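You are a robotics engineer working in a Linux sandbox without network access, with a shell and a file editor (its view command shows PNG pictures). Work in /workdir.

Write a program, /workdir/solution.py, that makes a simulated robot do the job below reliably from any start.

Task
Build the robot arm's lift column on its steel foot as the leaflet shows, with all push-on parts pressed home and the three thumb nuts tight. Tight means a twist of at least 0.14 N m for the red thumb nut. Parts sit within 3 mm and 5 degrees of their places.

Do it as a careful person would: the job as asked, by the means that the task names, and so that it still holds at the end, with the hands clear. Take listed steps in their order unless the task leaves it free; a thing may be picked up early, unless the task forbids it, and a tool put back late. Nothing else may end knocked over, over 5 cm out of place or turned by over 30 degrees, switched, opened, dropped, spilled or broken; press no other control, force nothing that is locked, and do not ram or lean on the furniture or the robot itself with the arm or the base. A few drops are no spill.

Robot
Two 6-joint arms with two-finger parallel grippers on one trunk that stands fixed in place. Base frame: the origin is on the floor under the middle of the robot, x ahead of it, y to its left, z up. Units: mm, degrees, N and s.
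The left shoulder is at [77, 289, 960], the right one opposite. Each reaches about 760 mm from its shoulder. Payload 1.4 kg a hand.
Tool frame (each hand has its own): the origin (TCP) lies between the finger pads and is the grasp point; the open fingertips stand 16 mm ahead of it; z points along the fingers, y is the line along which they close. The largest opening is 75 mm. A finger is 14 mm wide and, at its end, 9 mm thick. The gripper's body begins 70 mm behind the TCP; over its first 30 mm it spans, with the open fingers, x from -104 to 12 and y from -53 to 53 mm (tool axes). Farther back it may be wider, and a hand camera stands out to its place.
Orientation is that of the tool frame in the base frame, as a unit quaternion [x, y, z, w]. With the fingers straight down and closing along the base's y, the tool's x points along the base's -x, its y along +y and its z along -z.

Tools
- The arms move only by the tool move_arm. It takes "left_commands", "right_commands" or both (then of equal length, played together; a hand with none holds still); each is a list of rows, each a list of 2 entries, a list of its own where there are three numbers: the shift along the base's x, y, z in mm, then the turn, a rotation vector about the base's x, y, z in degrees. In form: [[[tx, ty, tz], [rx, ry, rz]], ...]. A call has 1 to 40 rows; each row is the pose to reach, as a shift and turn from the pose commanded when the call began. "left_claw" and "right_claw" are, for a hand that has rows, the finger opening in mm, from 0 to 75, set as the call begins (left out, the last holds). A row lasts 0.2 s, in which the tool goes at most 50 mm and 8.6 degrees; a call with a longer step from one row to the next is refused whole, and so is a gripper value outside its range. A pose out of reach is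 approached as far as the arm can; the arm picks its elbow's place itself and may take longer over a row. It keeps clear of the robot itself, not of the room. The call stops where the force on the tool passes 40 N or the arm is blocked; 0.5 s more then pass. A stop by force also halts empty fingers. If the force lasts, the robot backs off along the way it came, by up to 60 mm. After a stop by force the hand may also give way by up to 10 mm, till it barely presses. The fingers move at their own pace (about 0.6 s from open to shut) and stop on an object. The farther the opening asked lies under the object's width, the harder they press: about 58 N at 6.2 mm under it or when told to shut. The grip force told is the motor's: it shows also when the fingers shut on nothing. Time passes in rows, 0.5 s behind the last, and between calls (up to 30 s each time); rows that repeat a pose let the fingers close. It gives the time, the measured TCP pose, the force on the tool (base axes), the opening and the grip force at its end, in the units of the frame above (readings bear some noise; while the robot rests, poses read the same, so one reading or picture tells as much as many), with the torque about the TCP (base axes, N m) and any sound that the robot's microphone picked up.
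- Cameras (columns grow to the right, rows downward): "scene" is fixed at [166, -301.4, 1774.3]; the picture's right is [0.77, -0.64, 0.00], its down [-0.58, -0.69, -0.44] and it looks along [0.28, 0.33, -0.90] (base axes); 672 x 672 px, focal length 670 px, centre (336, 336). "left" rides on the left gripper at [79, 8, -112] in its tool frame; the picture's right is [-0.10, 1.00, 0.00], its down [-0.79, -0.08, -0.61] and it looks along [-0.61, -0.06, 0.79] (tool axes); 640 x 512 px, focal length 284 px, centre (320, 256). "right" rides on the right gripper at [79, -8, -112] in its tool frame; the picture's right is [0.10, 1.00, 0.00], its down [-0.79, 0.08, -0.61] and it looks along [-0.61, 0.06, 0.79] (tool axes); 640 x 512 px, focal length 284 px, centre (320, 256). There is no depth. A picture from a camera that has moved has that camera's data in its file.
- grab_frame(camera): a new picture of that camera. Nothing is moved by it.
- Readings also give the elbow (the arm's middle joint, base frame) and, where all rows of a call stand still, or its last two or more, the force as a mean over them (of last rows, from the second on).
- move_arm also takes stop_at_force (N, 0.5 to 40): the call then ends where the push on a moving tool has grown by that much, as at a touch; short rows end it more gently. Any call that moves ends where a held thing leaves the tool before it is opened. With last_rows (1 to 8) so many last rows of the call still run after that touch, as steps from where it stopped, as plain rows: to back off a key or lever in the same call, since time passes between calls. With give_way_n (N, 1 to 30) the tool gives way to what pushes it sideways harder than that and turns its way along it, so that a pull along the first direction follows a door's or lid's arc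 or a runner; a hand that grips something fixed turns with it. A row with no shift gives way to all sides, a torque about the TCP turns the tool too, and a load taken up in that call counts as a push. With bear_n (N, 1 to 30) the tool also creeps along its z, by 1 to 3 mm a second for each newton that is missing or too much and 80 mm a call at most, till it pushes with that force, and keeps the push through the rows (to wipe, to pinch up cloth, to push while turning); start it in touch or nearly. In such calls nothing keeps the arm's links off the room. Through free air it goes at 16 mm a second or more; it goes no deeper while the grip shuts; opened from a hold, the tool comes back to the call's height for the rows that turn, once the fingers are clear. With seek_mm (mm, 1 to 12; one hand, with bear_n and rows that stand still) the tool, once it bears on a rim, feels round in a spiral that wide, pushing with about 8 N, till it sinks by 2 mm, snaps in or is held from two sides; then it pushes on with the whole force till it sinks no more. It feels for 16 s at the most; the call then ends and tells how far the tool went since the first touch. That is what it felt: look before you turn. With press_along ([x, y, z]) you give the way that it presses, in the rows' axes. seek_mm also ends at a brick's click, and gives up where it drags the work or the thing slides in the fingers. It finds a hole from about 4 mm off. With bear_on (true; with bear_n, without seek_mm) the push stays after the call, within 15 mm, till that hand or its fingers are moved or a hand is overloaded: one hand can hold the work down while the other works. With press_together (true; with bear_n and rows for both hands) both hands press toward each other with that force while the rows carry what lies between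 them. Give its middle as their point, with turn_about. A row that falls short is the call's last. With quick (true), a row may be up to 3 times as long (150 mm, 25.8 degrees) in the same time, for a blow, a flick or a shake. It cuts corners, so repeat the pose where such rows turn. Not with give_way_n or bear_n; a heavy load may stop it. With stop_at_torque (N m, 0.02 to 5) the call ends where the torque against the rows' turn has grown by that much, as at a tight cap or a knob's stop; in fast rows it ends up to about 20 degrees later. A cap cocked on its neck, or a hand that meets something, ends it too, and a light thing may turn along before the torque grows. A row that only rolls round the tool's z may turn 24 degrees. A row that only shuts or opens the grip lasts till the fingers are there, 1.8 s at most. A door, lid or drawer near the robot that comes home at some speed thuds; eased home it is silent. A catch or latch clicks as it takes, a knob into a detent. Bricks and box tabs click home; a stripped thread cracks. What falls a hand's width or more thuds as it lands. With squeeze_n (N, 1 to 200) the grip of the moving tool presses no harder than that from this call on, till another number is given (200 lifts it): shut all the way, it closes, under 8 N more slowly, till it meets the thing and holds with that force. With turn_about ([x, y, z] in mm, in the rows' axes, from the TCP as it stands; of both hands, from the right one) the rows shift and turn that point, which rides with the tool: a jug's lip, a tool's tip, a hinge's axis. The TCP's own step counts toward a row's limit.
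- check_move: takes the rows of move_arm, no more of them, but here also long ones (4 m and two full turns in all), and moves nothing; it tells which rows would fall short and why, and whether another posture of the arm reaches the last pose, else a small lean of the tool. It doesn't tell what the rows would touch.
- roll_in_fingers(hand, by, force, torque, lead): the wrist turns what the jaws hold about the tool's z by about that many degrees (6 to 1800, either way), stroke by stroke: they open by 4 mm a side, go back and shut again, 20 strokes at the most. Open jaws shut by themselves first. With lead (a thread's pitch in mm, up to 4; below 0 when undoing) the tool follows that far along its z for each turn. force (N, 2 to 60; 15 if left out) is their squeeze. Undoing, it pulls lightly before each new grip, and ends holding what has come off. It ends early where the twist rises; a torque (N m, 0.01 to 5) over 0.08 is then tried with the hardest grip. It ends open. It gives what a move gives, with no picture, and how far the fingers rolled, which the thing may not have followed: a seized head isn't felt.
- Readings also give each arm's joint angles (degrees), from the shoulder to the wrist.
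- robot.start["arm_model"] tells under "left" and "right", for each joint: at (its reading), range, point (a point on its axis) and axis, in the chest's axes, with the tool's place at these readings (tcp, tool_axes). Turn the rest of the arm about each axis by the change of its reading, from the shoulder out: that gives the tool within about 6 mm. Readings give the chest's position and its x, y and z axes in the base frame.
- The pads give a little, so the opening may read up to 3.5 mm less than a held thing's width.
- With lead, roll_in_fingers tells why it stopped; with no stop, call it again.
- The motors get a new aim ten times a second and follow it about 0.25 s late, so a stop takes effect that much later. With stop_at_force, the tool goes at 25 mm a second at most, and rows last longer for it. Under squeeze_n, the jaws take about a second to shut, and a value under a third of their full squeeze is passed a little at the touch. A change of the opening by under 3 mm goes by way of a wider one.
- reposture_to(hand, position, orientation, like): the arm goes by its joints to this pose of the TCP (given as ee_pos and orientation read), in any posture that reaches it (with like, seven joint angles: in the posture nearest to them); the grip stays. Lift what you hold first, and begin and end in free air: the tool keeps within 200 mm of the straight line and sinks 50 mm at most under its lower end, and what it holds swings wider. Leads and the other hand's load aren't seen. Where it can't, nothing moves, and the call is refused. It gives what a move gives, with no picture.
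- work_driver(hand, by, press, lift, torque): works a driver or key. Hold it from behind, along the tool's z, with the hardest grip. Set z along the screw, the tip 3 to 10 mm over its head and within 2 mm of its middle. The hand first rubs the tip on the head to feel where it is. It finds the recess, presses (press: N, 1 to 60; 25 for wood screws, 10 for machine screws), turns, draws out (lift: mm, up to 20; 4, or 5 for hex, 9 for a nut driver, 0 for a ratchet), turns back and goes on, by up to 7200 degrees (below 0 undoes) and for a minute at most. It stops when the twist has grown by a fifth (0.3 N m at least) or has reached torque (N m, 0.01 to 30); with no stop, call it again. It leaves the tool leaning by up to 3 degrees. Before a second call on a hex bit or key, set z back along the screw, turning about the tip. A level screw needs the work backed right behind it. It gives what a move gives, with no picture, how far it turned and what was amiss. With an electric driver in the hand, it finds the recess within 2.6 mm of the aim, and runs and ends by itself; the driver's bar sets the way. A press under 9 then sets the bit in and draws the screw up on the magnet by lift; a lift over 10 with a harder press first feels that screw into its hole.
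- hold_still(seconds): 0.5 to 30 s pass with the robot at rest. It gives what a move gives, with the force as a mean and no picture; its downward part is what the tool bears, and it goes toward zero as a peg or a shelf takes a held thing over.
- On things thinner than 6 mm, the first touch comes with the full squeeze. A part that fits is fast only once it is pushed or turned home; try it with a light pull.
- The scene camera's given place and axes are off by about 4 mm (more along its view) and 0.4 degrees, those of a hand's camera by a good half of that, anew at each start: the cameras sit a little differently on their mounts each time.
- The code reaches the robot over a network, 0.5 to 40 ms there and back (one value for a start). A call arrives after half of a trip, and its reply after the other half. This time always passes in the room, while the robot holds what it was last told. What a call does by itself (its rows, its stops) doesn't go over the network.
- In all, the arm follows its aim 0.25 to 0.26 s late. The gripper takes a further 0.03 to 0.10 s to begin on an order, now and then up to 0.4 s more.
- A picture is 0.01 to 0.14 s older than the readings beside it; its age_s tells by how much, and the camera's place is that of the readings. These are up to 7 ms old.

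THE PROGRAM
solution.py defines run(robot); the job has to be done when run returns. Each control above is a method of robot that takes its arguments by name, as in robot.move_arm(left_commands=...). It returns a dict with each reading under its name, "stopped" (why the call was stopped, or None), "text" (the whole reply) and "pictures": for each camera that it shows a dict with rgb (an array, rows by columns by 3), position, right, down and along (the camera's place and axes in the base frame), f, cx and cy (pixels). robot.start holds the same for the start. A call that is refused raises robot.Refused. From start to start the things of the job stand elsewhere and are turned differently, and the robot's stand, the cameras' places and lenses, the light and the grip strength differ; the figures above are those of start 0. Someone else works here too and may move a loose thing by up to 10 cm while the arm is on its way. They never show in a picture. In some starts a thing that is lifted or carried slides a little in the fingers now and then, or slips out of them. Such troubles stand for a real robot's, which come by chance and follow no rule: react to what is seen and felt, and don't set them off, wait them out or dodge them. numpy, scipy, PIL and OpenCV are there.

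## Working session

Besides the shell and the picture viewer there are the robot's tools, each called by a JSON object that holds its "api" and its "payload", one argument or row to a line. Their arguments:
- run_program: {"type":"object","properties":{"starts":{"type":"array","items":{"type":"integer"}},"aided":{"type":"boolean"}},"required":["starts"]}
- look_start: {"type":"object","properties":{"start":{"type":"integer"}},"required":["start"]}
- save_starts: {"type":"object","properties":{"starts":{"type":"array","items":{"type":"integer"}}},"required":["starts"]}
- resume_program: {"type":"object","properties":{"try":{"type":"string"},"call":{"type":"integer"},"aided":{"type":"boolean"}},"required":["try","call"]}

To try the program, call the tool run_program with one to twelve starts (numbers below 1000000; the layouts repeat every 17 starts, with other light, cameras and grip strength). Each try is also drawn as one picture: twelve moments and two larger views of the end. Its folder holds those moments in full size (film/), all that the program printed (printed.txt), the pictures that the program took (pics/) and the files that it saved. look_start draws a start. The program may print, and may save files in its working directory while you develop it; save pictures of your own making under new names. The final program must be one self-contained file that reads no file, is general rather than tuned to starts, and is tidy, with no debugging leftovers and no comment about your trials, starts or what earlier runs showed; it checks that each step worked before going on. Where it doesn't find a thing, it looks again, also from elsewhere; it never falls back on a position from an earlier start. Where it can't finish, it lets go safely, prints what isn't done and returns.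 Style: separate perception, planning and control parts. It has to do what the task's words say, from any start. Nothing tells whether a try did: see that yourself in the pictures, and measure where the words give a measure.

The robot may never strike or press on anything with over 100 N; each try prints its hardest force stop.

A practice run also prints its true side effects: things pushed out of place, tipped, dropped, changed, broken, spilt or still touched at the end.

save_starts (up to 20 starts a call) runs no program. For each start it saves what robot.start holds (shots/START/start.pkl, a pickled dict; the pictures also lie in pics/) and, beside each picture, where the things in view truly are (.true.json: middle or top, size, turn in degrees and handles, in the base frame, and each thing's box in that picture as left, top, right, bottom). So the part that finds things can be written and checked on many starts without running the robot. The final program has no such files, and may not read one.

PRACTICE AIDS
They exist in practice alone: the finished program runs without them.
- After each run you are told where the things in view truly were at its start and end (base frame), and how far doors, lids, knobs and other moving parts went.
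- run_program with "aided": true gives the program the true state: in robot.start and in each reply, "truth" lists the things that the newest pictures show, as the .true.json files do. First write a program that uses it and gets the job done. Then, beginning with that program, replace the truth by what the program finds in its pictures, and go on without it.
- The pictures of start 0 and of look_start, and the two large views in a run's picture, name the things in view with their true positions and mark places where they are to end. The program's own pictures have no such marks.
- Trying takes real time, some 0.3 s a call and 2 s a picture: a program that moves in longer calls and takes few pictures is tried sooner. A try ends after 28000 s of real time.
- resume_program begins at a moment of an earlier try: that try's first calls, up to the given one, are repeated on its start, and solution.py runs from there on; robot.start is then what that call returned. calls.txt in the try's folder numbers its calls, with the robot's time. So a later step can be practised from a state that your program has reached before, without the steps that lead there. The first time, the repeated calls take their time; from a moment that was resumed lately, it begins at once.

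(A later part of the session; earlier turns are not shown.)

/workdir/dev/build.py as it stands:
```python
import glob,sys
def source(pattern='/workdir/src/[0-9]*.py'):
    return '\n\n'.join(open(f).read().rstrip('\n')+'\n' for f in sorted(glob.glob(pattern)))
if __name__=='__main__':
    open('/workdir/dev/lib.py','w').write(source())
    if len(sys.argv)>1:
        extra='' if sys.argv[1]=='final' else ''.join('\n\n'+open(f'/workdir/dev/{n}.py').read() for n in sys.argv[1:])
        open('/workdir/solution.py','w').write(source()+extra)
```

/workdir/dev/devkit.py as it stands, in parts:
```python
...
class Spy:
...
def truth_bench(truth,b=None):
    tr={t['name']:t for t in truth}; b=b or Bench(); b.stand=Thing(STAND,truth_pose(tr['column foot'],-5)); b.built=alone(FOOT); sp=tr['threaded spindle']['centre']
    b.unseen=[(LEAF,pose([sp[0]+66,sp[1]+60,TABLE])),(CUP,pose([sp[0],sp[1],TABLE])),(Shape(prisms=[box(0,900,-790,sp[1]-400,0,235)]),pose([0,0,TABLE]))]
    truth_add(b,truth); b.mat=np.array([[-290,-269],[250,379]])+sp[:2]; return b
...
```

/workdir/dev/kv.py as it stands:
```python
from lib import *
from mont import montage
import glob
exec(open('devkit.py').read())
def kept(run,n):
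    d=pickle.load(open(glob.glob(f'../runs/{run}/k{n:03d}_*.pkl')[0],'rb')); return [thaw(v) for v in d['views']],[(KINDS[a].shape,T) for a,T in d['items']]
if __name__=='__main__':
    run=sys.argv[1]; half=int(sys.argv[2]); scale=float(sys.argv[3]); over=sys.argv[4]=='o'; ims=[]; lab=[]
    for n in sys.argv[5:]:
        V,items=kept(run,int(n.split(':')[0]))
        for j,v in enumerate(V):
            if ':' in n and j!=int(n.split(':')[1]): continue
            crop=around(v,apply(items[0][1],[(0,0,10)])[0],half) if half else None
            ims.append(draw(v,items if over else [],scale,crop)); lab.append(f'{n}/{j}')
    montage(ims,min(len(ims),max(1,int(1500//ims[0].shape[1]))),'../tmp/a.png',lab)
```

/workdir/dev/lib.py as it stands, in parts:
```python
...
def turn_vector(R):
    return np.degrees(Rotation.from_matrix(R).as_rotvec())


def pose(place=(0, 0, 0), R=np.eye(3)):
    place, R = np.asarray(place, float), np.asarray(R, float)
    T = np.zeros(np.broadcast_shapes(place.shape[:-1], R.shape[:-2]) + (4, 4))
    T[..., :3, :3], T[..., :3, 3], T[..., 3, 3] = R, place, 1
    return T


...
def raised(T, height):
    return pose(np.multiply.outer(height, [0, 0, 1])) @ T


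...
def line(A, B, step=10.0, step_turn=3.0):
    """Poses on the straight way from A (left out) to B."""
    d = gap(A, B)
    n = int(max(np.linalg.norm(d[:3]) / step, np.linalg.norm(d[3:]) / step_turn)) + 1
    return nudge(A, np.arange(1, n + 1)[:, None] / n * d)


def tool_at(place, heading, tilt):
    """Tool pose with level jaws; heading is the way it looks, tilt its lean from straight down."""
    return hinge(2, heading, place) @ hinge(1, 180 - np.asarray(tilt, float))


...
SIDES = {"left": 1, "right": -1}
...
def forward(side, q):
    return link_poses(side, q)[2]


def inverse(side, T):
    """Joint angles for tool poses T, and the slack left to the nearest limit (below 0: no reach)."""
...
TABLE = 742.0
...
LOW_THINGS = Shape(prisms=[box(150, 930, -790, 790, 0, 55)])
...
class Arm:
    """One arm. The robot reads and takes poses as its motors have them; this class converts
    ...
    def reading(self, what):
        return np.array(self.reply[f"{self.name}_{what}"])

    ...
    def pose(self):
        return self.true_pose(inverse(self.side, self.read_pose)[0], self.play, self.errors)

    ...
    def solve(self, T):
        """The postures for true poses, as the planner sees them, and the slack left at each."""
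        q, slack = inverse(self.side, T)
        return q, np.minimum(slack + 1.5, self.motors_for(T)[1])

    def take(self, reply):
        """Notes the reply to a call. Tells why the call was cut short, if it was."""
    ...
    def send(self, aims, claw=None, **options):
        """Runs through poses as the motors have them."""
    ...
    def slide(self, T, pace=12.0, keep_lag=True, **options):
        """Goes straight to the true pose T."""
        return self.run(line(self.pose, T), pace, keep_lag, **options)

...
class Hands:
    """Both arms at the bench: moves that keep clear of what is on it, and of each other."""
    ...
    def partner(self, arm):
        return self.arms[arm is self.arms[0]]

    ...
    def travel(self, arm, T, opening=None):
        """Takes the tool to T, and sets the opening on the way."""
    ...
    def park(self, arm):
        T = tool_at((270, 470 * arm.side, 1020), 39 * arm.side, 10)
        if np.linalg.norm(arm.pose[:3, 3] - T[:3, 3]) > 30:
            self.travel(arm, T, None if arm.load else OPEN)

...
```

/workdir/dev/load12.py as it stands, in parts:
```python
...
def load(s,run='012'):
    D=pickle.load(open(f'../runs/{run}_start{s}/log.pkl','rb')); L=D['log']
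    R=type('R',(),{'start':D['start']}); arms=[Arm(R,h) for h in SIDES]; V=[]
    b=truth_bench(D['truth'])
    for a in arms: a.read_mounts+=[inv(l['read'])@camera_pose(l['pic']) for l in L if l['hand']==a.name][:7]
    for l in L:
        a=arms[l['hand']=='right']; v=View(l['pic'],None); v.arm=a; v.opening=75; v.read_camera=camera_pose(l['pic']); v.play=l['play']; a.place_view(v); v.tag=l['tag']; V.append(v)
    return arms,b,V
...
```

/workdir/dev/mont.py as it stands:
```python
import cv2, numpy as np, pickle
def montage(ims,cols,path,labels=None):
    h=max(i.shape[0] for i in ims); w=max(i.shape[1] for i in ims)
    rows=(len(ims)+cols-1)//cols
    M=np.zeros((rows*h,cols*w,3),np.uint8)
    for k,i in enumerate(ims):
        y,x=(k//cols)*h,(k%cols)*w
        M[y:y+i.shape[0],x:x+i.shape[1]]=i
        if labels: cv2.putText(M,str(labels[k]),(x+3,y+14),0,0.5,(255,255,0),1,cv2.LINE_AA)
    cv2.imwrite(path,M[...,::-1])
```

{"api": "run_program", "payload": {
  "starts": [0],
  "aided": true
}}

```text
start 0: the program ran to its end; ended at 195 s after 131 calls; force stops 4, the hardest at 41 N; side effects: none; picture: runs/017_start0/film.png
truly, at the start (base frame, mm): column foot middle [466.0, 6.0, 838.0], turned -88.0 degrees; stepper motor middle [588.0, -143.0, 772.0], turned -139.0 degrees; orange carriage middle [417.0, 242.0, 751.0], turned -90.0 degrees; blue micro servo middle [602.0, -253.0, 758.0], turned -34.0 degrees; white top plate middle [565.0, 267.0, 749.0], turned 76.0 degrees; red-sealed ball bearing middle [564.0, -203.0, 746.0], turned 175.0 degrees; black bump stop middle [322.0, -51.0, 750.0], turned -122.0 degrees; flanged rod bearing middle [477.0, -120.0, 760.0], turned -152.0 degrees; black bump stop middle [420.0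, -154.0, 750.0], turned 142.0 degrees; flanged rod bearing middle [366.0, -204.0, 760.0], turned 5.0 degrees; black bump stop middle [547.0, -290.0, 750.0], turned 106.0 degrees; flanged rod bearing middle [326.0, 20.0, 760.0], turned -108.0 degrees; blue shaft coupler middle [335.0, 110.0, 754.0], turned -172.0 degrees; threaded spindle middle [593.0, -45.0, 815.0], turned -90.0 degrees; limit switch module middle [520.0, -187.0, 755.0], turned 90.0 degrees; yellow pinion middle [432.0, -272.0, 749.0], turned 13.0 degrees
truly, at the end (base frame, mm): column foot middle [466.0, 6.0, 838.0], turned -88.0 degrees; stepper motor middle [588.0, -143.0, 772.0], turned -139.0 degrees; orange carriage middle [417.0, 242.0, 751.0], turned -90.0 degrees; blue micro servo middle [602.0, -253.0, 758.0], turned -34.0 degrees; white top plate middle [565.0, 267.0, 749.0], turned 76.0 degrees; red-sealed ball bearing middle [564.0, -203.0, 746.0], turned 175.0 degrees; black bump stop middle [322.0, -51.0, 750.0], turned -122.0 degrees; flanged rod bearing middle [477.0, -120.0, 760.0], turned -152.0 degrees; black bump stop middle [420.0, -154.0, 750.0], turned 142.0 degrees; flanged rod bearing middle [366.0, -204.0, 760.0], turned 5.0 degrees; black bump stop middle [547.0, -290.0, 750.0], turned 106.0 degrees; flanged rod bearing middle [326.0, 20.0, 760.0], turned -108.0 degrees; blue shaft coupler middle [335.0, 110.0, 754.0], turned -172.0 degrees; threaded spindle middle [593.0, -45.0, 815.0], turned -90.0 degrees; limit switch module middle [520.0, -187.0, 755.0], turned 90.0 degrees; yellow pinion middle [432.0, -272.0, 749.0], turned 13.0 degrees
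```

```bash
cd /workdir/dev; cut -c1-150 ../runs/017_start0/log.txt; cat > t21.py <<'EOF'
from lib import *
import pickle
np.set_printoptions(precision=2,suppress=True,linewidth=170)
out=pickle.load(open('../runs/017_start0/stiff.pkl','rb')); D=[];Tq=[]
def jac(side,q):
    T=forward(side,q+np.eye(7,6)*0.01)
    return np.c_[(T[:6,:3,3]-T[6,:3,3])/1000/np.radians(0.01),turn_vector(T[:6,:3,:3]@T[6,:3,:3].T)/0.01]
for tag,side,aim,read,F,M,ja in out:
    qa,qr=inverse(side,aim)[0],inverse(side,read)[0]; tau=jac(side,qr)@np.r_[F,M]
    D.append(qa-qr);Tq.append(tau)
D=np.array(D);Tq=np.array(Tq)
for k in list(range(3,20,2))+list(range(24,40,3)): print(out[k][0],D[k],Tq[k],out[k][4])
for j in range(6):
    s=(D[:,j]@Tq[:,j])/(D[:,j]@D[:,j]); print(j,s,np.std(Tq[:,j]-s*D[:,j]),np.std(Tq[:,j]))
EOF
python t21.py
```

```text
0 err [-0.37  0.57  1.14] then [-0.09  0.07 -0.46] lag [ 0.02  0.19  0.03 -0.24 -0.31 -0.25]
1 err [ 0.46  0.   -0.36] then [-0.55 -0.3  -0.06] lag [-0.07  0.    0.2  -0.3  -0.06  0.07]
2 err [ 0.19 -0.48 -0.06] then [-1.22 -0.28  0.04] lag [-0.03 -0.08  0.3  -0.38  0.09  0.25]
3 err [-0.9  -0.29 -0.87] then [0.49 0.31 0.33] lag [ 0.01  0.11 -0.2   0.12  0.03 -0.01]
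0 err [ 0.53 -0.57 -0.5 ] then [0.31 0.63 0.7 ] lag [ 0.08 -0.2   0.27 -0.23  0.1   0.35]
1 err [0.57 0.77 0.59] then [-0.25  0.06 -0.1 ] lag [ 0.02 -0.27  0.77 -0.94  0.06  0.53]
2 err [-0.41  0.38 -0.4 ] then [-0.22 -0.22  0.3 ] lag [-0.03 -0.26  0.59 -0.7  -0.02  0.24]
3 err [-0.3  -0.23  0.19] then [-0.11 -1.03 -0.11] lag [-0.06 -0.19  0.59 -0.84  0.1   0.2 ]
0 err [-0.65  0.33 -2.33] then [-0.16  0.32  0.07] lag [-0.17 -0.78  0.33 -0.14  0.21  0.43]
1 err [0.38 0.56 0.06] then [-0.43 -0.04  0.17] lag [-0.26 -0.84  0.43 -0.19  0.15  0.23]
2 err [-0.89  0.38 -0.23] then [ 0.2  -0.82  0.37] lag [-0.39 -0.67  0.14  0.03  0.25  0.48]
3 err [-0.08  0.76 -0.24] then [-0.19 -1.14  0.26] lag [-0.53 -0.71  0.1   0.15  0.25  0.74]
0 err [-0.08  0.17  0.14] then [ 0.61 -0.24  0.24] lag [-0.04 -0.03  0.09 -0.12  0.06  0.14]
1 err [-0.04 -0.5   0.63] then [ 0.45  0.4  -0.17] lag [-0.    0.15  0.   -0.17  0.16  0.31]
2 err [ 0.39  0.12 -0.26] then [-0.42 -0.29  0.74] lag [-0.1   0.04  0.08 -0.14  0.35  0.14]
3 err [ 0.7  -0.79  0.63] then [-1.01  0.4  -0.07] lag [ 0.17 -0.16  0.57 -0.75  0.11 -0.12]
0 err [1.63 0.22 0.65] then [-1.29  0.01 -0.25] lag [-0.02 -0.19  0.56 -0.37  0.15 -0.08]
1 err [-0.53  0.35 -0.26] then [ 0.05 -0.66  0.44] lag [-0.2  -0.03  0.33 -0.15  0.36  0.12]
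2 err [-0.11 -0.63  0.65] then [ 0.17  0.06 -1.25] lag [-0.08 -0.12  0.57 -0.6   0.3  -0.01]
3 err [-0.1   0.76 -0.36] then [ 0.08 -0.15  0.34] lag [-0.16 -0.05  0.36 -0.23  0.18 -0.03]
air [-0.04  0.12 -0.11  0.08 -0.05 -0.3 ] [-0.15 -0.28  0.07  0.26 -0.08  0.05] [-0.7 -0.7  1.6]
press [-0.02  0.21  0.16 -0.48 -0.01  0.13] [ 0.02 -1.77 -0.73  0.38  0.02  0.03] [-0.4 -0.1  7.2]
press [-0.04  0.58  0.59 -1.62 -0.04  0.15] [-0.09 -4.64 -2.81  0.34 -0.02  0.06] [ 1.9 -0.3 17. ]
press [-0.14  0.71  0.72 -2.46  0.01  0.26] [-0.12 -5.53 -2.63  1.01  0.01  0.04] [ 0.3 -0.5 21.9]
press [-0.1   0.78  0.69 -2.2   0.38  0.1 ] [-0.67 -6.08 -3.45  0.66 -0.31  0.13] [ 2.1 -2.3 22.9]
press [-0.11  0.75  0.79 -2.35  0.03  0.23] [ 0.04 -6.24 -3.46  0.77  0.15  0.03] [ 1.7  0.2 23.8]
turn [ 0.13  0.72  0.86 -2.19  0.05  0.22] [ 0.05 -6.25 -3.23  0.73  0.05 -0.02] [ 0.6  0.3 23.2]
turn [-0.05  0.62  1.   -2.46  0.47  0.62] [-0.03 -6.32 -3.74  0.56  0.01 -0.03] [ 2.4  0.2 23.4]
turn [ 0.14  0.58  0.98 -2.47 -0.2   0.72] [-0.25 -6.11 -3.69  0.53 -0.04 -0.07] [ 2.7 -0.3 22.6]
touch [0. 0. 0. 0. 0. 0.] [-0.26 -0.69 -0.19 -0.06 -0.08  0.05] [-0.7 -0.8  2.2]
press [ 0.01  0.85 -0.08 -0.77 -0.01 -0.01] [-0.36 -6.02 -0.39 -0.06 -0.02  0.02] [-11.3  -2.3  21. ]
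press [ 0.06  0.86 -0.2   0.03  0.51 -0.26] [-0.95 -7.82 -0.61 -0.24 -0.27  0.05] [-14.2  -3.9  27. ]
press [ 0.04  1.01 -0.31 -0.35  0.41 -0.19] [-1.19 -8.84  0.26  0.2  -0.27  0.12] [-19.3  -5.3  32. ]
turn [-0.01  0.96 -0.04 -0.78  0.72 -0.42] [-0.46 -8.54  0.71  0.44  0.    0.04] [-20.4  -3.6  31.6]
turn [0. 0. 0. 0. 0. 0.] [-0.25 -2.19  0.43  0.19 -0.07  0.11] [-6.1 -1.5  8.5]
0 -3.447438257034282 0.4329926331811992 0.6273984815210564
1 -6.7549728548414585 1.4868898740232352 2.852378086107123
2 -3.777003378086933 1.1442910677181404 1.5160732700492452
3 -0.28361713523829574 0.2787429213071239 0.3364275421266582
4 -0.2494017169769073 0.13724303158174456 0.16203915852044615
5 -0.11977686102653758 0.05371800078586332 0.07018614030061816
```

```bash
cd /workdir/dev; cat >> t21.py <<'EOF'
print()
for k in list(range(40,52))+list(range(80,88)): print(out[k][0],D[k],Tq[k],out[k][4],(out[k][2]-out[k][3])[:3,3])
EOF
python t21.py | tail -20; grep -n "lag\|repeat" exp2.py exp3.py exp4.py | head
```

```text
air [-0.21 -0.74  0.3  -0.14  0.16  0.44] [ 0.24 -0.04  0.39  0.35  0.16 -0.08] [-1.5  0.7  1.2] [ 0.83 -0.65  2.28]
air [-0.23 -0.74  0.35 -0.21  0.11  0.32] [ 0.18 -0.18 -0.16 -0.03  0.12  0.  ] [0.  0.6 0.7] [ 0.7  -0.84  2.12]
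air [-0.17 -0.65  0.23 -0.09  0.2   0.64] [ 0.16 -0.33 -0.56 -0.23  0.13  0.01] [1.  0.7 0.8] [ 0.97 -0.44  2.13]
air [-0.25 -0.63  0.09  0.04  0.17  0.68] [-0.03 -0.03  0.07  0.11  0.02 -0.07] [-0.3  0.   0.5] [ 1.45 -0.9   2.49]
touch [0. 0. 0. 0. 0. 0.] [-0.07 -0.77 -0.58 -0.09 -0.05  0.  ] [ 0.3 -0.2  3. ] [0. 0. 0.]
press [-0.    0.39  0.02 -0.41  0.    0.  ] [-0.07 -2.13 -1.23 -0.06  0.01 -0.01] [-0.5 -0.3  8.9] [ 0.2  0.  -1.6]
press [-0.08  0.66  0.08 -0.82  0.06  0.06] [-0.04 -4.55 -1.82  0.38  0.17 -0.05] [-3.6 -0.8 20.8] [ 0.6 -0.2 -2.8]
press [-0.02  0.99  0.19 -1.36 -0.13  0.16] [-0.09 -6.11 -2.96  0.19  0.19 -0.05] [-3.1 -0.9 26.8] [ 0.9 -0.5 -4.4]
press [-0.05  1.23  0.33 -2.   -0.13  0.16] [-0.22 -6.47 -2.68  0.52  0.12 -0.13] [-4.6 -1.4 29.5] [ 1.6 -0.6 -5.6]
press [-0.13  1.1   0.13 -2.05 -0.16  0.34] [-0.36 -6.32 -2.24  0.76  0.02 -0.04] [-5.5 -2.4 29.6] [ 4.  -1.  -4.5]
press [-0.12  1.15  0.29 -1.41 -0.05  0.39] [-0.15 -6.51 -3.01  0.29  0.16 -0.05] [-3.7 -1.2 29.1] [-0.1 -0.9 -5.3]
press [-0.01  1.1   0.08 -1.62  0.13  0.25] [-0.83 -6.12 -1.95  0.83 -0.23 -0.07] [-6.  -4.  29.2] [ 2.4  0.4 -4.4]
air [-0.17  0.    0.22 -0.19  0.29 -0.04] [ 0.05 -0.17  0.03  0.13  0.01  0.06] [-0.3 -0.2  0.8] [-0.36 -0.23 -0.37]
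air [-0.07 -0.17  0.6  -0.59  0.31 -0.02] [ 0.07 -0.3  -0.21 -0.    0.12 -0.04] [0.1 0.4 0.9] [-1.16  0.08 -0.81]
air [-0.05 -0.31  0.52 -0.32  0.22 -0.16] [-0.41 -0.2  -0.07  0.08 -0.14  0.04] [ 0.4 -1.3  0.8] [-1.18 -0.01  0.25]
air [-0.1  -0.    0.35 -0.24  0.1  -0.2 ] [0.47 0.26 0.5  0.3  0.16 0.  ] [-1.5  0.8 -0.1] [-0.98 -0.55 -0.98]
touch [0. 0. 0. 0. 0. 0.] [-0.42 -0.37 -0.59 -0.3  -0.08 -0.03] [ 1.6 -0.5  0.3] [0. 0. 0.]
press [ 0.05  0.24  0.03 -0.26  0.    0.06] [ 0.09 -1.22  0.01  0.61  0.26  0.08] [-1.6 -0.7  5.2] [-0.2  0.2 -1.5]
press [ 0.11  0.48  0.02 -0.45 -0.24 -0.01] [-0.26 -2.21 -0.19  0.95  0.25  0.17] [-1.8 -2.3  9. ] [-0.2 -0.1 -3.2]
press [ 0.16  0.59  0.23 -0.97 -0.39 -0.05] [-0.74 -3.43 -1.22  0.74  0.35  0.08] [ 0.  -2.7 12. ] [-0.1 -0.2 -4.9]
exp3.py:7:    print(f'   {tag} call {arm.robot.n} t{arm.robot.clock:.0f} pos',arm.pose[:3,3],'lag',arm.read_pose[:3,3]-arm.aim[:3,3],'F',arm.reading('contact_force'),'T',arm.reading('wrist_torque'),'w',arm.opening,arm.reply['stopped'] or '',[v for k,v in arm.reply.items() if 'sound' in k or 'heard' in k])
```

```bash
cd /workdir/dev; cat > exp9.py <<'EOF'
def run(robot):
    sys.stdout=open('log.txt','w',buffering=1); robot=Spy(robot)
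    arms=[Arm(robot,h) for h in SIDES]; b=truth_bench(robot.all); H=Hands(robot,arms,b); out=[]
    arm=arms[0]; T=tool_at((430,280,TABLE+130),10,25); H.travel(arm,T,0); A=arm.aim.copy()
    def go(ds,**o):
        arm.send(np.array([pose(d)@A for d in ds]),**o); return (arm.read_pose-pose(ds[-1])@A)[:3,3]
    def show(tag,E): E=np.array(E); print(tag,'mean',E.mean(0),'sd',E.std(0),'x',E[:,0],'y',E[:,1])
    show('still',[go([(0,0,0)]) for k in range(6)])
    show('hold',[(arm.take(robot.hold_still(seconds=0.5)),(arm.read_pose-A)[:3,3])[1] for k in range(4)])
    show('updown',[go([(0,0,3),(0,0,6),(0,0,6),(0,0,4),(0,0,2),(0,0,0)]) for k in range(8)])
    show('updown+rest',[go([(0,0,3),(0,0,6),(0,0,6),(0,0,4),(0,0,2),(0,0,0),(0,0,0),(0,0,0),(0,0,0)]) for k in range(8)])
    show('slow',[go([(0,0,3),(0,0,3)]+[(0,0,z) for z in np.linspace(3,0,10)]) for k in range(8)])
    show('down1',[go([(0,0,-k)]) for k in range(8)])
    show('x.3',[go([(0.3*k,0,-7)]) for k in range(8)])
    show('y.3',[go([(2.1,0.3*k,-7)]) for k in range(8)])
    show('guard',[go([(0,0,-7-k)],stop_at_force=8) for k in range(8)])
    show('giveway',[go([(0,0,-15-k)],give_way_n=5) for k in range(8)])
    print(arm.reply['text'])
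EOF
python build.py devkit exp9
```

```text
(no output)
```

{"api": "run_program", "payload": {
  "starts": [0],
  "aided": true
}}

```text
start 0: the program ran to its end; ended at 97 s after 75 calls; force stops 0; side effects: none; picture: runs/018_start0/film.png
truly, at the start (base frame, mm): column foot middle [466.0, 6.0, 838.0], turned -88.0 degrees; stepper motor middle [588.0, -143.0, 772.0], turned -139.0 degrees; orange carriage middle [417.0, 242.0, 751.0], turned -90.0 degrees; blue micro servo middle [602.0, -253.0, 758.0], turned -34.0 degrees; white top plate middle [565.0, 267.0, 749.0], turned 76.0 degrees; red-sealed ball bearing middle [564.0, -203.0, 746.0], turned 175.0 degrees; black bump stop middle [322.0, -51.0, 750.0], turned -122.0 degrees; flanged rod bearing middle [477.0, -120.0, 760.0], turned -152.0 degrees; black bump stop middle [420.0, -154.0, 750.0], turned 142.0 degrees; flanged rod bearing middle [366.0, -204.0, 760.0], turned 5.0 degrees; black bump stop middle [547.0, -290.0, 750.0], turned 106.0 degrees; flanged rod bearing middle [326.0, 20.0, 760.0], turned -108.0 degrees; blue shaft coupler middle [335.0, 110.0, 754.0], turned -172.0 degrees; threaded spindle middle [593.0, -45.0, 815.0], turned -90.0 degrees; limit switch module middle [520.0, -187.0, 755.0], turned 90.0 degrees; yellow pinion middle [432.0, -272.0, 749.0], turned 13.0 degrees
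truly, at the end (base frame, mm): column foot middle [466.0, 6.0, 838.0], turned -88.0 degrees; stepper motor middle [588.0, -143.0, 772.0], turned -139.0 degrees; orange carriage middle [417.0, 242.0, 751.0], turned -90.0 degrees; blue micro servo middle [602.0, -253.0, 758.0], turned -34.0 degrees; white top plate middle [565.0, 267.0, 749.0], turned 76.0 degrees; red-sealed ball bearing middle [564.0, -203.0, 746.0], turned 175.0 degrees; black bump stop middle [322.0, -51.0, 750.0], turned -122.0 degrees; flanged rod bearing middle [477.0, -120.0, 760.0], turned -152.0 degrees; black bump stop middle [420.0, -154.0, 750.0], turned 142.0 degrees; flanged rod bearing middle [366.0, -204.0, 760.0], turned 5.0 degrees; black bump stop middle [547.0, -290.0, 750.0], turned 106.0 degrees; flanged rod bearing middle [326.0, 20.0, 760.0], turned -108.0 degrees; blue shaft coupler middle [335.0, 110.0, 754.0], turned -172.0 degrees; threaded spindle middle [593.0, -45.0, 815.0], turned -90.0 degrees; limit switch module middle [520.0, -187.0, 755.0], turned 90.0 degrees; yellow pinion middle [432.0, -272.0, 749.0], turned 13.0 degrees
```

```bash
cd /workdir/dev; cut -c1-220 ../runs/018_start0/log.txt | head -18
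```

```text
still mean [-1.06 -0.38  0.14] sd [0.05 0.   0.  ] x [-1.02 -1.02 -1.02 -1.02 -1.12 -1.12] y [-0.38 -0.38 -0.38 -0.38 -0.38 -0.38]
hold mean [-1.12 -0.38  0.14] sd [0. 0. 0.] x [-1.12 -1.12 -1.12 -1.12] y [-0.38 -0.38 -0.38 -0.38]
updown mean [-0.5  -0.03  0.47] sd [0.42 0.16 0.35] x [-0.42 -0.42 -0.42 -0.12 -0.92  0.28 -1.02 -0.92] y [ 0.02  0.12 -0.18  0.02 -0.18 -0.28  0.22  0.02]
updown+rest mean [-0.37 -0.38  0.64] sd [0.52 0.39 0.58] x [ 0.38 -0.72  0.18 -0.12 -0.02 -0.72 -1.22 -0.72] y [-0.58 -1.08 -0.48 -0.68 -0.18 -0.28  0.22  0.02]
slow mean [-0.22 -0.38  0.36] sd [0.37 0.35 0.49] x [-0.42 -0.52  0.08 -0.22  0.48 -0.82 -0.12 -0.22] y [ 0.22 -0.08 -0.68 -0.68 -0.68 -0.78 -0.28 -0.08]
down1 mean [-0.27 -0.25  0.6 ] sd [0.33 0.3  0.37] x [-0.22 -0.42  0.08  0.18 -0.12 -0.52 -0.92 -0.22] y [-0.08 -0.38 -0.78 -0.28 -0.58  0.12  0.12 -0.18]
x.3 mean [-0.55 -0.    0.56] sd [0.3  0.16 0.08] x [-0.32 -0.62 -0.32 -0.52 -0.82 -0.72 -1.02 -0.02] y [-0.18 -0.18 -0.28  0.12  0.12  0.12  0.12  0.12]
y.3 mean [-0.87 -0.2  -0.25] sd [0.41 0.36 0.37] x [ 0.08 -0.82 -0.92 -0.82 -0.82 -1.42 -1.12 -1.12] y [ 0.12 -0.28 -0.58 -0.48 -0.78  0.02  0.32  0.02]
guard mean [-0.54 -0.14  0.84] sd [0.42 0.48 0.19] x [ 0.38 -0.42 -0.82 -1.12 -0.72 -0.72 -0.52 -0.32] y [ 0.62 -0.28 -0.28 -0.18  0.62 -0.28 -0.78 -0.58]
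giveway mean [-0.7  -0.3   0.56] sd [0.24 0.39 0.26] x [-0.82 -0.52 -1.02 -0.22 -0.92 -0.52 -0.82 -0.72] y [ 0.12  0.12 -0.18 -0.68 -0.18 -0.88 -0.78  0.02]
clock: 97.2
left_ee_pos: [431.6, 280.7, 852.7]
left_orientation: [-0.086, 0.972, 0.018, 0.22]
left_contact_force: [0.1, 0.0, 0.3]
left_wrist_torque: [-0.02, 0.01, 0.01]
left_grip_width: 0.1
left_gripper_force: 44.7
left_joint angles: [4.1, 15.6, 0.0, 117.9, 21.6, 95.9, 13.0]
```

```bash
cd /workdir/dev; cat > t22.py <<'EOF'
from lib import *
import pickle
from scipy.optimize import least_squares
np.set_printoptions(precision=2,suppress=True,linewidth=170)
out=pickle.load(open('../runs/017_start0/stiff.pkl','rb'))
def jac(side,q):
    T=forward(side,q+np.eye(7,6)*0.01)
    return np.c_[(T[:6,:3,3]-T[6,:3,3])/1000/np.radians(0.01),turn_vector(T[:6,:3,:3]@T[6,:3,:3].T)/0.01]
series=[];cur=None
for tag,side,aim,read,F,M,ja in out:
    if tag=='touch': cur=[]; series.append(cur)
    elif tag=='air' : cur=None
    if cur is not None:
        if tag!='touch' and np.allclose(aim,read): cur=None; continue
        qr=inverse(side,read)[0]; J=jac(side,qr)
        cur.append((J,J@np.r_[F,M],np.r_[(aim-read)[:3,3],turn_vector(aim[:3,:3]@read[:3,:3].T)]))
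def res(c):
    R=[]
    for s in series:
        r=np.array([ (J.T@np.radians(-c*tau))*np.r_[[1000]*3,[57.3]*3]-d for J,tau,d in s])*[1,1,1,2,2,2]; R.append((r-r.mean(0)).ravel())
    return np.concatenate(R)
s=least_squares(res,[.3,.15,.26,3,4,8]); print('deg/Nm',s.x,'kp Nm/rad',57.3/s.x,np.std(s.fun),[len(x) for x in series])
for j in range(6):
    X=[];Y=[]
    for se in series:
        t=np.array([tau[j] for J,tau,d in se]); q=np.array([np.degrees(np.linalg.solve(J.T,d/np.r_[[1000]*3,[57.3]*3]))[j] for J,tau,d in se]); X+=list(t-t.mean()); Y+=list(q-q.mean())
    X=np.array(X);Y=np.array(Y); print(j,-(X@Y)/(X@X),-(Y@Y)/(X@Y),X.std())
EOF
python t22.py
```

```text
deg/Nm [-0.01  0.17 -0.16  0.67  0.34  3.4 ] kp Nm/rad [-5179.64   328.67  -365.67    85.85   166.84    16.87] 0.6687460778004451 [16, 5, 16, 16, 16]
0 0.1387325953453508 0.5335549990042526 0.399319376886313
1 0.12880045962649037 0.16336981640235926 1.9171739494464133
2 0.17277725435461336 0.32649848247666413 1.0536071569134315
3 0.7607591073697185 6.677479573017706 0.2868024273938182
4 0.11347124326670109 34.2525268370167 0.12147944934053082
5 3.2656721038770513 10.247094959223345 0.05194728140103487
```

```bash
cd /workdir/dev; cat > exp9.py <<'EOF'
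def run(robot):
    sys.stdout=open('log.txt','w',buffering=1); robot=Spy(robot)
    arms=[Arm(robot,h) for h in SIDES]; b=truth_bench(robot.all); H=Hands(robot,arms,b); out=[]
    b.unseen.append((LOW_THINGS,pose((0,0,TABLE-30))))
    def rec(arm,tag): out.append((tag,arm.side,arm.aim.copy(),arm.read_pose,arm.reading('contact_force'),arm.reading('wrist_torque'),arm.reading('joint angles')))
    def jac(side,q):
        T=forward(side,q+np.eye(7,6)*0.01)
        return np.c_[(T[:6,:3,3]-T[6,:3,3])/1000/np.radians(0.01),turn_vector(T[:6,:3,:3]@T[6,:3,:3].T)/0.01]
    C=np.array([.2,.15,.2,1.5,1.5,4])
    for arm,p,hd,tilt in ((arms[0],(480,350),10,40),(arms[0],(400,350),40,50),(arms[1],(330,-130),20,10),(arms[1],(330,-130),70,40)):
        H.park(H.partner(arm))
        T=tool_at((*p,TABLE+14),hd,tilt)
        H.travel(arm,raised(T,40),0)
        arm.slide(raised(T,-25),3,stop_at_force=6); rec(arm,'touch'); q=inverse(arm.side,arm.aim)[0]; J=jac(arm.side,q)
        for f in ((0,0,-5),(0,0,-10),(0,0,-15),(0,0,-20),(6,0,-20),(-6,0,-20),(0,6,-20),(0,-6,-20),(0,0,-20),(0,0,-10),(0,0,-3)):
            A=forward(arm.side,q+C*(J[:,:3]@f)); arm.send(line(arm.aim,A,5,2)); rec(arm,'press'); print(f,arm.reading('contact_force'),(arm.read_pose-forward(arm.side,q))[:3,3],arm.reply['stopped'] or '')
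        arm.slide(raised(T,60),10,False)
        pickle.dump(out,open('stiff.pkl','wb'))
EOF
python build.py devkit exp9
```

```text
(no output)
```

{"api": "run_program", "payload": {
  "starts": [0],
  "aided": true
}}

```text
start 0: the program ran to its end; ended at 89 s after 57 calls; force stops 0; side effects: none; picture: runs/019_start0/film.png
truly, at the start (base frame, mm): column foot middle [466.0, 6.0, 838.0], turned -88.0 degrees; stepper motor middle [588.0, -143.0, 772.0], turned -139.0 degrees; orange carriage middle [417.0, 242.0, 751.0], turned -90.0 degrees; blue micro servo middle [602.0, -253.0, 758.0], turned -34.0 degrees; white top plate middle [565.0, 267.0, 749.0], turned 76.0 degrees; red-sealed ball bearing middle [564.0, -203.0, 746.0], turned 175.0 degrees; black bump stop middle [322.0, -51.0, 750.0], turned -122.0 degrees; flanged rod bearing middle [477.0, -120.0, 760.0], turned -152.0 degrees; black bump stop middle [420.0, -154.0, 750.0], turned 142.0 degrees; flanged rod bearing middle [366.0, -204.0, 760.0], turned 5.0 degrees; black bump stop middle [547.0, -290.0, 750.0], turned 106.0 degrees; flanged rod bearing middle [326.0, 20.0, 760.0], turned -108.0 degrees; blue shaft coupler middle [335.0, 110.0, 754.0], turned -172.0 degrees; threaded spindle middle [593.0, -45.0, 815.0], turned -90.0 degrees; limit switch module middle [520.0, -187.0, 755.0], turned 90.0 degrees; yellow pinion middle [432.0, -272.0, 749.0], turned 13.0 degrees
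truly, at the end (base frame, mm): column foot middle [466.0, 6.0, 838.0], turned -88.0 degrees; stepper motor middle [588.0, -143.0, 772.0], turned -139.0 degrees; orange carriage middle [417.0, 242.0, 751.0], turned -90.0 degrees; blue micro servo middle [602.0, -253.0, 758.0], turned -34.0 degrees; white top plate middle [565.0, 267.0, 749.0], turned 76.0 degrees; red-sealed ball bearing middle [564.0, -203.0, 746.0], turned 175.0 degrees; black bump stop middle [322.0, -51.0, 750.0], turned -122.0 degrees; flanged rod bearing middle [477.0, -120.0, 760.0], turned -152.0 degrees; black bump stop middle [420.0, -154.0, 750.0], turned 142.0 degrees; flanged rod bearing middle [366.0, -204.0, 760.0], turned 5.0 degrees; black bump stop middle [547.0, -290.0, 750.0], turned 106.0 degrees; flanged rod bearing middle [326.0, 20.0, 760.0], turned -108.0 degrees; blue shaft coupler middle [335.0, 110.0, 754.0], turned -172.0 degrees; threaded spindle middle [593.0, -45.0, 815.0], turned -90.0 degrees; limit switch module middle [520.0, -187.0, 755.0], turned 90.0 degrees; yellow pinion middle [432.0, -272.0, 749.0], turned 13.0 degrees
```

```bash
cd /workdir/dev; cut -c1-120 ../runs/019_start0/log.txt | tr -s ' ' | head -50; sed -i 's/017_start0/019_start0/' t22.py; python t22.py
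```

```text
(0, 0, -5) [-0.3 -0.1 4.3] [-0.7 0.1 -0.4] 
(0, 0, -10) [-2.7 0.5 9.7] [-1.2 0.4 -1.3] 
(0, 0, -15) [-3.8 -0.8 11.7] [-1.8 0.7 -2. ] 
(0, 0, -20) [-7.6 -0.4 19.1] [-2.5 0.7 -2.9] 
(6, 0, -20) [-8.5 -0.2 15.2] [-1.5 0.8 -2.1] 
(-6, 0, -20) [-5. -0.4 19.1] [-4.3 0.2 -4.1] 
(0, 6, -20) [-7.9 -4.3 19.8] [-2.6 3.2 -2.6] 
(0, -6, -20) [-2.7 1.4 15.1] [-1.9 -1.8 -2.6] 
(0, 0, -20) [-2.5 -0.1 15.9] [-2.4 0.6 -2.5] 
(0, 0, -10) [-2.7 -0.7 6.9] [-1.2 0.8 -1. ] 
(0, 0, -3) [-1.7 0.4 1.1] [-0.3 1. 0.1] 
(0, 0, -5) [ 1.2 -1.1 2.8] [-0.5 -1.2 -0.6] 
(0, 0, -10) [-1.9 -0.1 7.7] [-0.9 -0.9 -1.5] 
(0, 0, -15) [-2.7 -1.5 9.9] [-1. -0.9 -1.9] 
(0, 0, -20) [-1.4 -0.6 10.4] [-1.5 -0.9 -2.2] 
(6, 0, -20) [-7.3 -2. 12.9] [-0.9 -1. -1.8] 
(-6, 0, -20) [ 1.3 -1.2 10.5] [-3.8 -0.1 -3.2] 
(0, 6, -20) [-0.6 -2.7 10.5] [-2.1 0.6 -2. ] 
(0, -6, -20) [-3.3 0.7 10.8] [-1.1 -3.1 -2.3] 
(0, 0, -20) [-2.4 -0.9 11.4] [-1.5 -1.1 -2.3] 
(0, 0, -10) [ 0.7 -1.7 4.5] [-1. -0.2 -1. ] 
(0, 0, -3) [-2.7 -0.6 1.4] [-0.2 0.1 -0.5] 
(0, 0, -5) [-3.4 -1.1 6.4] [-0.2 -0.6 -0.5] 
(0, 0, -10) [-2.6 -1.1 9.1] [-0.2 -0.9 -0.7] 
(0, 0, -15) [ 0.1 1.7 16. ] [-0.7 -0.5 -1.1] 
(0, 0, -20) [-0.5 -0.6 20. ] [-0.7 -1. -1.3] 
(6, 0, -20) [-1.5 0.1 16.3] [ 0. -0.8 -1.1] 
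(-6, 0, -20) [ 2.4 -1.6 21.7] [-3.7 -0.6 -2.3] 
(0, 6, -20) [-2.9 -3.7 16.3] [-1.8 1.5 -1. ] 
(0, -6, -20) [-1.3 2.1 19. ] [-0.8 -2. -1.5] 
(0, 0, -20) [-0.8 -0.3 21.3] [-1.3 -0.2 -1.4] 
(0, 0, -10) [-1.1 -1.4 8.3] [-1. 0.1 -0.9] 
(0, 0, -3) [1.7 0.3 2. ] [-0.5 0.7 -0.1] 
(0, 0, -5) [-0.8 -0.2 4.7] [-0.2 -0.3 -0.3] 
(0, 0, -10) [-0.8 -3.5 10.2] [-0.5 -0.4 -0.8] 
(0, 0, -15) [-1.7 -6.4 12.7] [-0.5 -0.7 -1.1] 
(0, 0, -20) [-3. -6.8 19.2] [-0.8 -1.3 -1.9] 
(6, 0, -20) [-5.2 -4.2 15.3] [ 0.4 -1.1 -1.3] 
(-6, 0, -20) [-0.5 -5.7 18.2] [-2.7 -1.2 -2.7] 
(0, 6, -20) [-1.7 -6.4 14.8] [-1.2 -0.1 -1.4] 
(0, -6, -20) [-3.2 -1.6 17.8] [-0.2 -2.7 -2.2] 
(0, 0, -20) [-0.9 -2.2 11. ] [-0.8 -1. -1.5] 
(0, 0, -10) [ 0.2 -1.4 5.5] [-0.3 -0.4 -0.7] 
(0, 0, -3) [-3.1 -2.1 4.8] [ 0.1 0.1 -0.3] 
deg/Nm [ 0.08  0.34 -0.09  3.08  2.3   4.01] kp Nm/rad [ 758.85  166.91 -658.69   18.6    24.87   14.3 ] 1.9968629157741793 [12, 12, 12, 12]
0 0.04912935006168196 1.1252054309593769 0.4656864336302911
1 0.07930941379343814 0.14707489547387312 1.8468369711086352
2 0.12118189033045176 0.31848311505389176 1.0738766751857114
3 3.3867135462495894 4.875691802820314 0.46438440262723507
4 2.5231196286829523 3.4523097336299045 0.24100229103525145
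5 4.258310401736143 6.830054927895489 0.0739843354076951
```

```bash
cd /workdir/runs; for r in 009_start10 010_start10 011_start0 011_start10 011_start5; do echo $r; ls $r | grep -c pkl; awk '/limit switch/{f=1} /shaft coupler/{f=0} f' $r/log.txt $r/printed.txt 2>/dev/null| tr -s ' ' | cut -c1-200 | grep -v "^ k" | tail -9; done; python - <<'EOF'
import json
for t in json.load(open('/workdir/shots/0/pics/000_scene.true.json'))['things']: print({k:v for k,v in t.items() if k not in('box',)})
EOF
```

```text
009_start10
1
010_start10
0
011_start0
9
 File "solution.py", line 1267, in pick
 arm,kind=plan.arm,thing.kind; b=H.bench; H.park(H.partner(arm))
 ~~~~~~^^^^^^^^^^^^^^^^
 File "solution.py", line 1169, in park
 self.travel(arm, T, None if arm.load else OPEN)
 ~~~~~~~~~~~^^^^^^^^^^^^^^^^^^^^^^^^^^^^^^^^^^^^
 File "solution.py", line 1156, in travel
 raise Trouble("no free way")
<run_path>.Trouble: no free way
011_start10
7
 File "solution.py", line 1267, in pick
 arm,kind=plan.arm,thing.kind; b=H.bench; H.park(H.partner(arm))
 ~~~~~~^^^^^^^^^^^^^^^^
 File "solution.py", line 1169, in park
 self.travel(arm, T, None if arm.load else OPEN)
 ~~~~~~~~~~~^^^^^^^^^^^^^^^^^^^^^^^^^^^^^^^^^^^^
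 File "solution.py", line 1156, in travel
 raise Trouble("no free way")
<run_path>.Trouble: no free way
011_start5
38
 z-18 at -3.9 call 81 t129 pos [434.55 -66.23 821.74] lag [-1.71 0.55 14.2 ] F [-0.6 -4.1 24. ] T [-0.74 0.36 0.1 ] w 5.7 []
 anchor right 0.25 887 [0. 0. 0.]
 anchor left 0.62 1086 [-2.02 -0.6 -0.49]
 held 0.42 67 [ 1.48 -0.56 -1.33 -0.18 0.24 -0.04] both 0.34 163 [ 0.19 -0.87 0.21 -0.13 -1.99 0.07]
 off [ 0.88 0.36 -4.32 0.74 -3.15 -0.78] truth [([0.9, -52.8], [56.0, 82.0], 92.0, 1)]
 eased call 84 t131 pos [434.94 -65.8 824.68] lag [-1.33 1.06 2.55] F [-1.8 -1.3 4.3] T [ 0.01 0.02 -0.03] w 5.7 []
 open call 85 t132 pos [435.03 -65.59 825.28] lag [-1.23 1.26 3.15] F [0.4 0.8 0.4] T [ 0.02 0.01 -0.02] w 15.9 []
 up call 86 t134 pos [434.82 -66.37 841.63] lag [-0.28 -0.75 -1.68] F [ 0. -0.9 -1.6] T [ 0.02 -0.03 0.04] w 15.9 []
 truth [([0.9, -52.8], [56.0, 82.0], 92.0, 0)]
{'name': 'column foot', 'centre': [466.0, 6.0, 838.0], 'size': [170.0, 150.0, 192.0], 'yaw': -88.0, 'tilt': 0, 'foot_top_z': [742.0, 934.0]}
{'name': 'stepper motor', 'centre': [588.0, -143.0, 772.0], 'size': [42.0, 49.0, 60.0], 'yaw': -139.0, 'tilt': 0, 'foot_top_z': [742.0, 802.0]}
{'name': 'orange carriage', 'centre': [417.0, 242.0, 751.0], 'size': [152.0, 138.0, 18.0], 'yaw': -90.0, 'tilt': 0, 'foot_top_z': [742.0, 760.0]}
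{'name': 'blue micro servo', 'centre': [602.0, -253.0, 758.0], 'size': [23.0, 12.0, 32.0], 'yaw': -34.0, 'tilt': 0, 'foot_top_z': [742.0, 774.0]}
{'name': 'white top plate', 'centre': [565.0, 267.0, 749.0], 'size': [152.0, 94.0, 14.0], 'yaw': 76.0, 'tilt': 0, 'foot_top_z': [742.0, 756.0]}
{'name': 'red-sealed ball bearing', 'centre': [564.0, -203.0, 746.0], 'size': [24.0, 23.0, 8.0], 'yaw': 175.0, 'tilt': 0, 'foot_top_z': [742.0, 750.0]}
{'name': 'black bump stop', 'centre': [322.0, -51.0, 750.0], 'size': [28.0, 27.0, 16.0], 'yaw': -122.0, 'tilt': 0, 'foot_top_z': [742.0, 758.0]}
{'name': 'flanged rod bearing', 'centre': [477.0, -120.0, 760.0], 'size': [30.0, 29.0, 36.0], 'yaw': -152.0, 'tilt': 0, 'foot_top_z': [742.0, 778.0]}
{'name': 'black bump stop', 'centre': [420.0, -154.0, 750.0], 'size': [28.0, 27.0, 16.0], 'yaw': 142.0, 'tilt': 0, 'foot_top_z': [742.0, 758.0]}
{'name': 'flanged rod bearing', 'centre': [366.0, -204.0, 760.0], 'size': [30.0, 29.0, 36.0], 'yaw': 5.0, 'tilt': 0, 'foot_top_z': [742.0, 778.0]}
{'name': 'black bump stop', 'centre': [547.0, -290.0, 750.0], 'size': [28.0, 27.0, 16.0], 'yaw': 106.0, 'tilt': 0, 'foot_top_z': [742.0, 758.0]}
{'name': 'flanged rod bearing', 'centre': [326.0, 20.0, 760.0], 'size': [30.0, 29.0, 36.0], 'yaw': -108.0, 'tilt': 0, 'foot_top_z': [742.0, 778.0]}
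{'name': 'blue shaft coupler', 'centre': [335.0, 110.0, 754.0], 'size': [19.0, 19.0, 25.0], 'yaw': -172.0, 'tilt': 0, 'foot_top_z': [742.0, 767.0]}
{'name': 'threaded spindle', 'centre': [593.0, -45.0, 815.0], 'size': [22.0, 22.0, 139.0], 'yaw': -90.0, 'tilt': 0, 'foot_top_z': [746.0, 885.0]}
{'name': 'limit switch module', 'centre': [520.0, -187.0, 755.0], 'size': [24.0, 15.0, 26.0], 'yaw': 90.0, 'tilt': 0, 'foot_top_z': [742.0, 768.0]}
{'name': 'yellow pinion', 'centre': [432.0, -272.0, 749.0], 'size': [24.0, 24.0, 14.0], 'yaw': 13.0, 'tilt': 0, 'foot_top_z': [742.0, 755.0]}
```

```bash
cd /workdir/runs/011_start5; cat log.txt printed.txt 2>/dev/null | tr -s ' ' | grep -n "snap\|^==\|z-.* at" | cut -c1-130 | head -40; ls *.pkl | tr '\n' ' '
```

```text
12:== 0 stepper motor (0, 0, 8) call 17 t 39.1
32: z-1 at -0.9 call 39 t78 pos [382.42 -66.41 808.09] lag [0.46 0.34 0.16] F [-1.5 -1.2 -0.9] T [ 0.06 -0.01 0.05] w 4.2 []
33: z-4 at -1.6 call 40 t79 pos [382.42 -66.31 807.39] lag [0.46 0.42 2.45] F [ 0.8 -0.2 4.7] T [ 0.11 -0.19 -0.01] w 4.2 []
34: z-7 at -2.1 call 41 t80 pos [382.13 -66.82 806.88] lag [ 0.16 -0.11 4.95] F [4.7 2. 9.9] T [ 0.15 -0.1 0.04] w 4.2 []
35: z-10 at -2.6 call 42 t80 pos [381.83 -66.93 806.4 ] lag [-0.13 -0.23 7.45] F [ 3.8 1.6 13. ] T [-0.02 0.2 0.07] w 4.2 []
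36: z-13 at -3.5 call 43 t81 pos [381.63 -66.73 805.48] lag [-0.33 -0.05 9.54] F [ 1.7 -0.2 17. ] T [0.03 0. 0. ] w 4.2 []
37: z-16 at -4.0 call 44 t82 pos [381.53 -66.95 804.96] lag [-0.43 -0.28 12.04] F [ 2.5 0.7 21. ] T [-0.01 -0.17 0.01] w 4.2 []
46:== 1 limit switch (0, -52, 56) call 52 t 92.4
65: z-3 at 1.0 call 76 t124 pos [434.74 -65.98 826.64] lag [-1.53 0.86 4.02] F [-1.5 -1.5 7.7] T [-0.1 0. 0.01] w 5.7 []
66: z-6 at -1.3 call 77 t125 pos [434.66 -65.63 824.4 ] lag [-1.6 1.21 4.81] F [-1.4 -1.4 7.8] T [-0.08 0.07 -0.05] w 5.7 ['snap']
67: z-9 at -2.1 call 78 t126 pos [434.75 -65.9 823.59] lag [-1.52 0.91 7.01] F [-4. -3.4 11.8] T [-0.13 -0.12 0.03] w 5.7 []
68: z-12 at -3.0 call 79 t127 pos [434.64 -66.12 822.67] lag [-1.62 0.69 9.11] F [ 0.2 -2.7 18.7] T [-0.47 0.04 -0.03] w 5.7 []
69: z-15 at -3.3 call 80 t128 pos [434.44 -66.02 822.36] lag [-1.82 0.77 11.8 ] F [ 2.3 -3.1 22.2] T [-0.61 0.59 0.23] w 5.7 []
70: z-18 at -3.9 call 81 t129 pos [434.55 -66.23 821.74] lag [-1.71 0.55 14.2 ] F [-0.6 -4.1 24. ] T [-0.74 0.36 0.1 ] w 5.7 []
79:== 2 shaft coupler (0, 0, 56) call 89 t 138.4
99: z0 at 0.7 call 113 t171 pos [386.11 -67.47 819.06] lag [ 0.28 -0.13 0.67] F [2.3 1.6 2.4] T [-0.05 -0.11 0.02] w 17.6 ['snap']
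100: z-3 at 0.2 call 114 t172 pos [385.82 -67.27 818.57] lag [-0.02 0.04 3.17] F [1.4 0.8 5.1] T [-0.07 -0.22 0.06] w 17.6 []
101: z-6 at -0.4 call 115 t173 pos [386.11 -67.48 817.97] lag [ 0.28 -0.18 5.57] F [4.1 0.9 8.2] T [-0.12 -0.23 0.02] w 17.6 []
102: z-9 at -0.8 call 116 t174 pos [386.11 -67.38 817.57] lag [ 0.29 -0.11 8.16] F [ 1.9 0.6 11.5] T [-0.17 -0.27 0.08] w 17.6 []
103: z-12 at -1.9 call 117 t175 pos [386.1 -66.99 816.54] lag [ 0.29 0.27 10.16] F [ 1.6 -1.3 15.8] T [-0.26 -0.23 0.11] w 17.6 []
104: z-15 at -2.4 call 118 t176 pos [385.68 -67.22 816.01] lag [-0.11 0.05 12.66] F [ 6.5 0.6 20.1] T [-0.29 -0.19 0.13] w 17.6 []
105: z-18 at -3.0 call 119 t177 pos [385.38 -67.43 815.38] lag [-0.41 -0.18 15.06] F [ 4.8 -1. 22.3] T [-0.27 -0.23 0.08] w 17.6 [
106: z-21 at -4.3 call 120 t178 pos [384.19 -67.95 814.07] lag [-1.61 -0.7 16.75] F [ 7.7 -0.4 24.6] T [-0.27 -0.23 0.12] w 17.6 [
107: z-24 at -4.8 call 121 t180 pos [383.88 -67.96 813.64] lag [-1.91 -0.73 19.35] F [ 4.6 -1.2 27.6] T [-0.3 -0.29 0.12] w 17.6 [
116:== 3 spindle (0, 0, 69) call 129 t 188.9
137: z-3 at -0.8 call 154 t219 pos [380.53 -67.76 921.09] lag [-0.62 0. 2.2 ] F [1.5 0.8 8.1] T [-0.24 0.07 0.01] w 6.5 ['snap']
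138: z-6 at -1.5 call 155 t220 pos [380.13 -67.87 920.4 ] lag [-1.01 -0.12 4.5 ] F [-0.7 0.5 11.5] T [-0.37 0.2 -0.01] w 6.3 []
139: z-9 at -1.9 call 156 t221 pos [380.41 -67.78 919.92] lag [-0.7 -0.04 7. ] F [-1.1 -0.3 15.9] T [-0.35 0.28 -0.01] w 6.3 []
140: z-12 at -2.4 call 157 t222 pos [381.48 -67.19 919.43] lag [0.4 0.54 9.49] F [-2.6 -2.5 19.3] T [-0.33 0.16 -0.03] w 6.7 []
141: z-15 at -3.1 call 158 t223 pos [384.32 -66.19 918.75] lag [ 3.31 1.52 11.79] F [-5.3 -3.4 22.9] T [-0.2 0.15 -0.01] w 6.7 []
150:== 4 bump stop (0, 58, 75) call 166 t 232.0
178: z-3 at -4.5 call 199 t279 pos [326.42 -70.96 834.17] lag [ 1.31 -1.09 -1.53] F [ 0.6 -0.7 1.4] T [-0.06 -0.01 -0.03] w 34.4 [
179: z-6 at -6.8 call 200 t280 pos [326.62 -70.78 831.87] lag [ 1.51 -0.91 -0.84] F [-0.2 0.7 1.2] T [-0.04 -0.03 -0.01] w 34.4 []
180: z-9 at -10.3 call 201 t281 pos [326.72 -70.8 828.36] lag [ 1.62 -0.93 -1.34] F [-0.6 -0.1 0.9] T [-0.01 0.02 0.04] w 34.4 []
181: z-12 at -13.7 call 202 t282 pos [326.33 -70.82 824.96] lag [ 1.22 -0.95 -1.75] F [-0.3 0.5 1. ] T [0. 0.01 0.01] w 34.4 []
182: z-15 at -15.7 call 203 t282 pos [326.63 -70.73 822.95] lag [ 1.53 -0.87 -0.75] F [-0.5 0.4 0.8] T [-0.04 0.01 0.01] w 34.4 []
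183: z-18 at -18.6 call 204 t283 pos [326.54 -70.65 820.05] lag [ 1.43 -0.79 -0.66] F [-1.2 -0.2 0.8] T [-0.02 -0.02 -0.03] w 34.4
184: z-21 at -21.9 call 205 t284 pos [326.85 -70.68 816.74] lag [ 1.74 -0.81 -0.96] F [-0.5 0.2 1.7] T [ 0.03 0.06 -0.02] w 34.4 [
185: z-24 at -24.8 call 206 t285 pos [326.55 -70.69 813.84] lag [ 1.45 -0.83 -0.87] F [ 0.1 -0.2 2.3] T [ 0.01 0.01 -0.01] w 34.4 
186: z-25 at -26.2 call 207 t286 pos [326.47 -71. 812.42] lag [ 1.35 -1.13 -1.27] F [-0.1 0.5 0.4] T [-0.02 0.01 0.01] w 34.4 []
k001_pick.pkl k002_hover.pkl k003_hover.pkl k004_down.pkl k005_done.pkl k006_pick.pkl k007_hover.pkl k008_hover.pkl k009_down.pkl k010_done.pkl k011_pick.pkl k012_hover.pkl k013_hover.pkl k014_down.pkl k015_done.pkl k016_pick.pkl k017_hover.pkl k018_hover.pkl k019_down.pkl k020_done.pkl k021_pick.pkl k022_hover.pkl k023_hover.pkl k024_down.pkl k025_done.pkl k026_pick.pkl k027_hover.pkl k028_hover.pkl k029_down.pkl k030_done.pkl k031_pick.pkl state0.pkl state1.pkl state2.pkl state3.pkl state4.pkl state5.pkl state6.pkl 
```

```bash
cd /workdir/dev; python kv.py 011_start5 45 4 n 8 9 10
```

```text
(no output)
```

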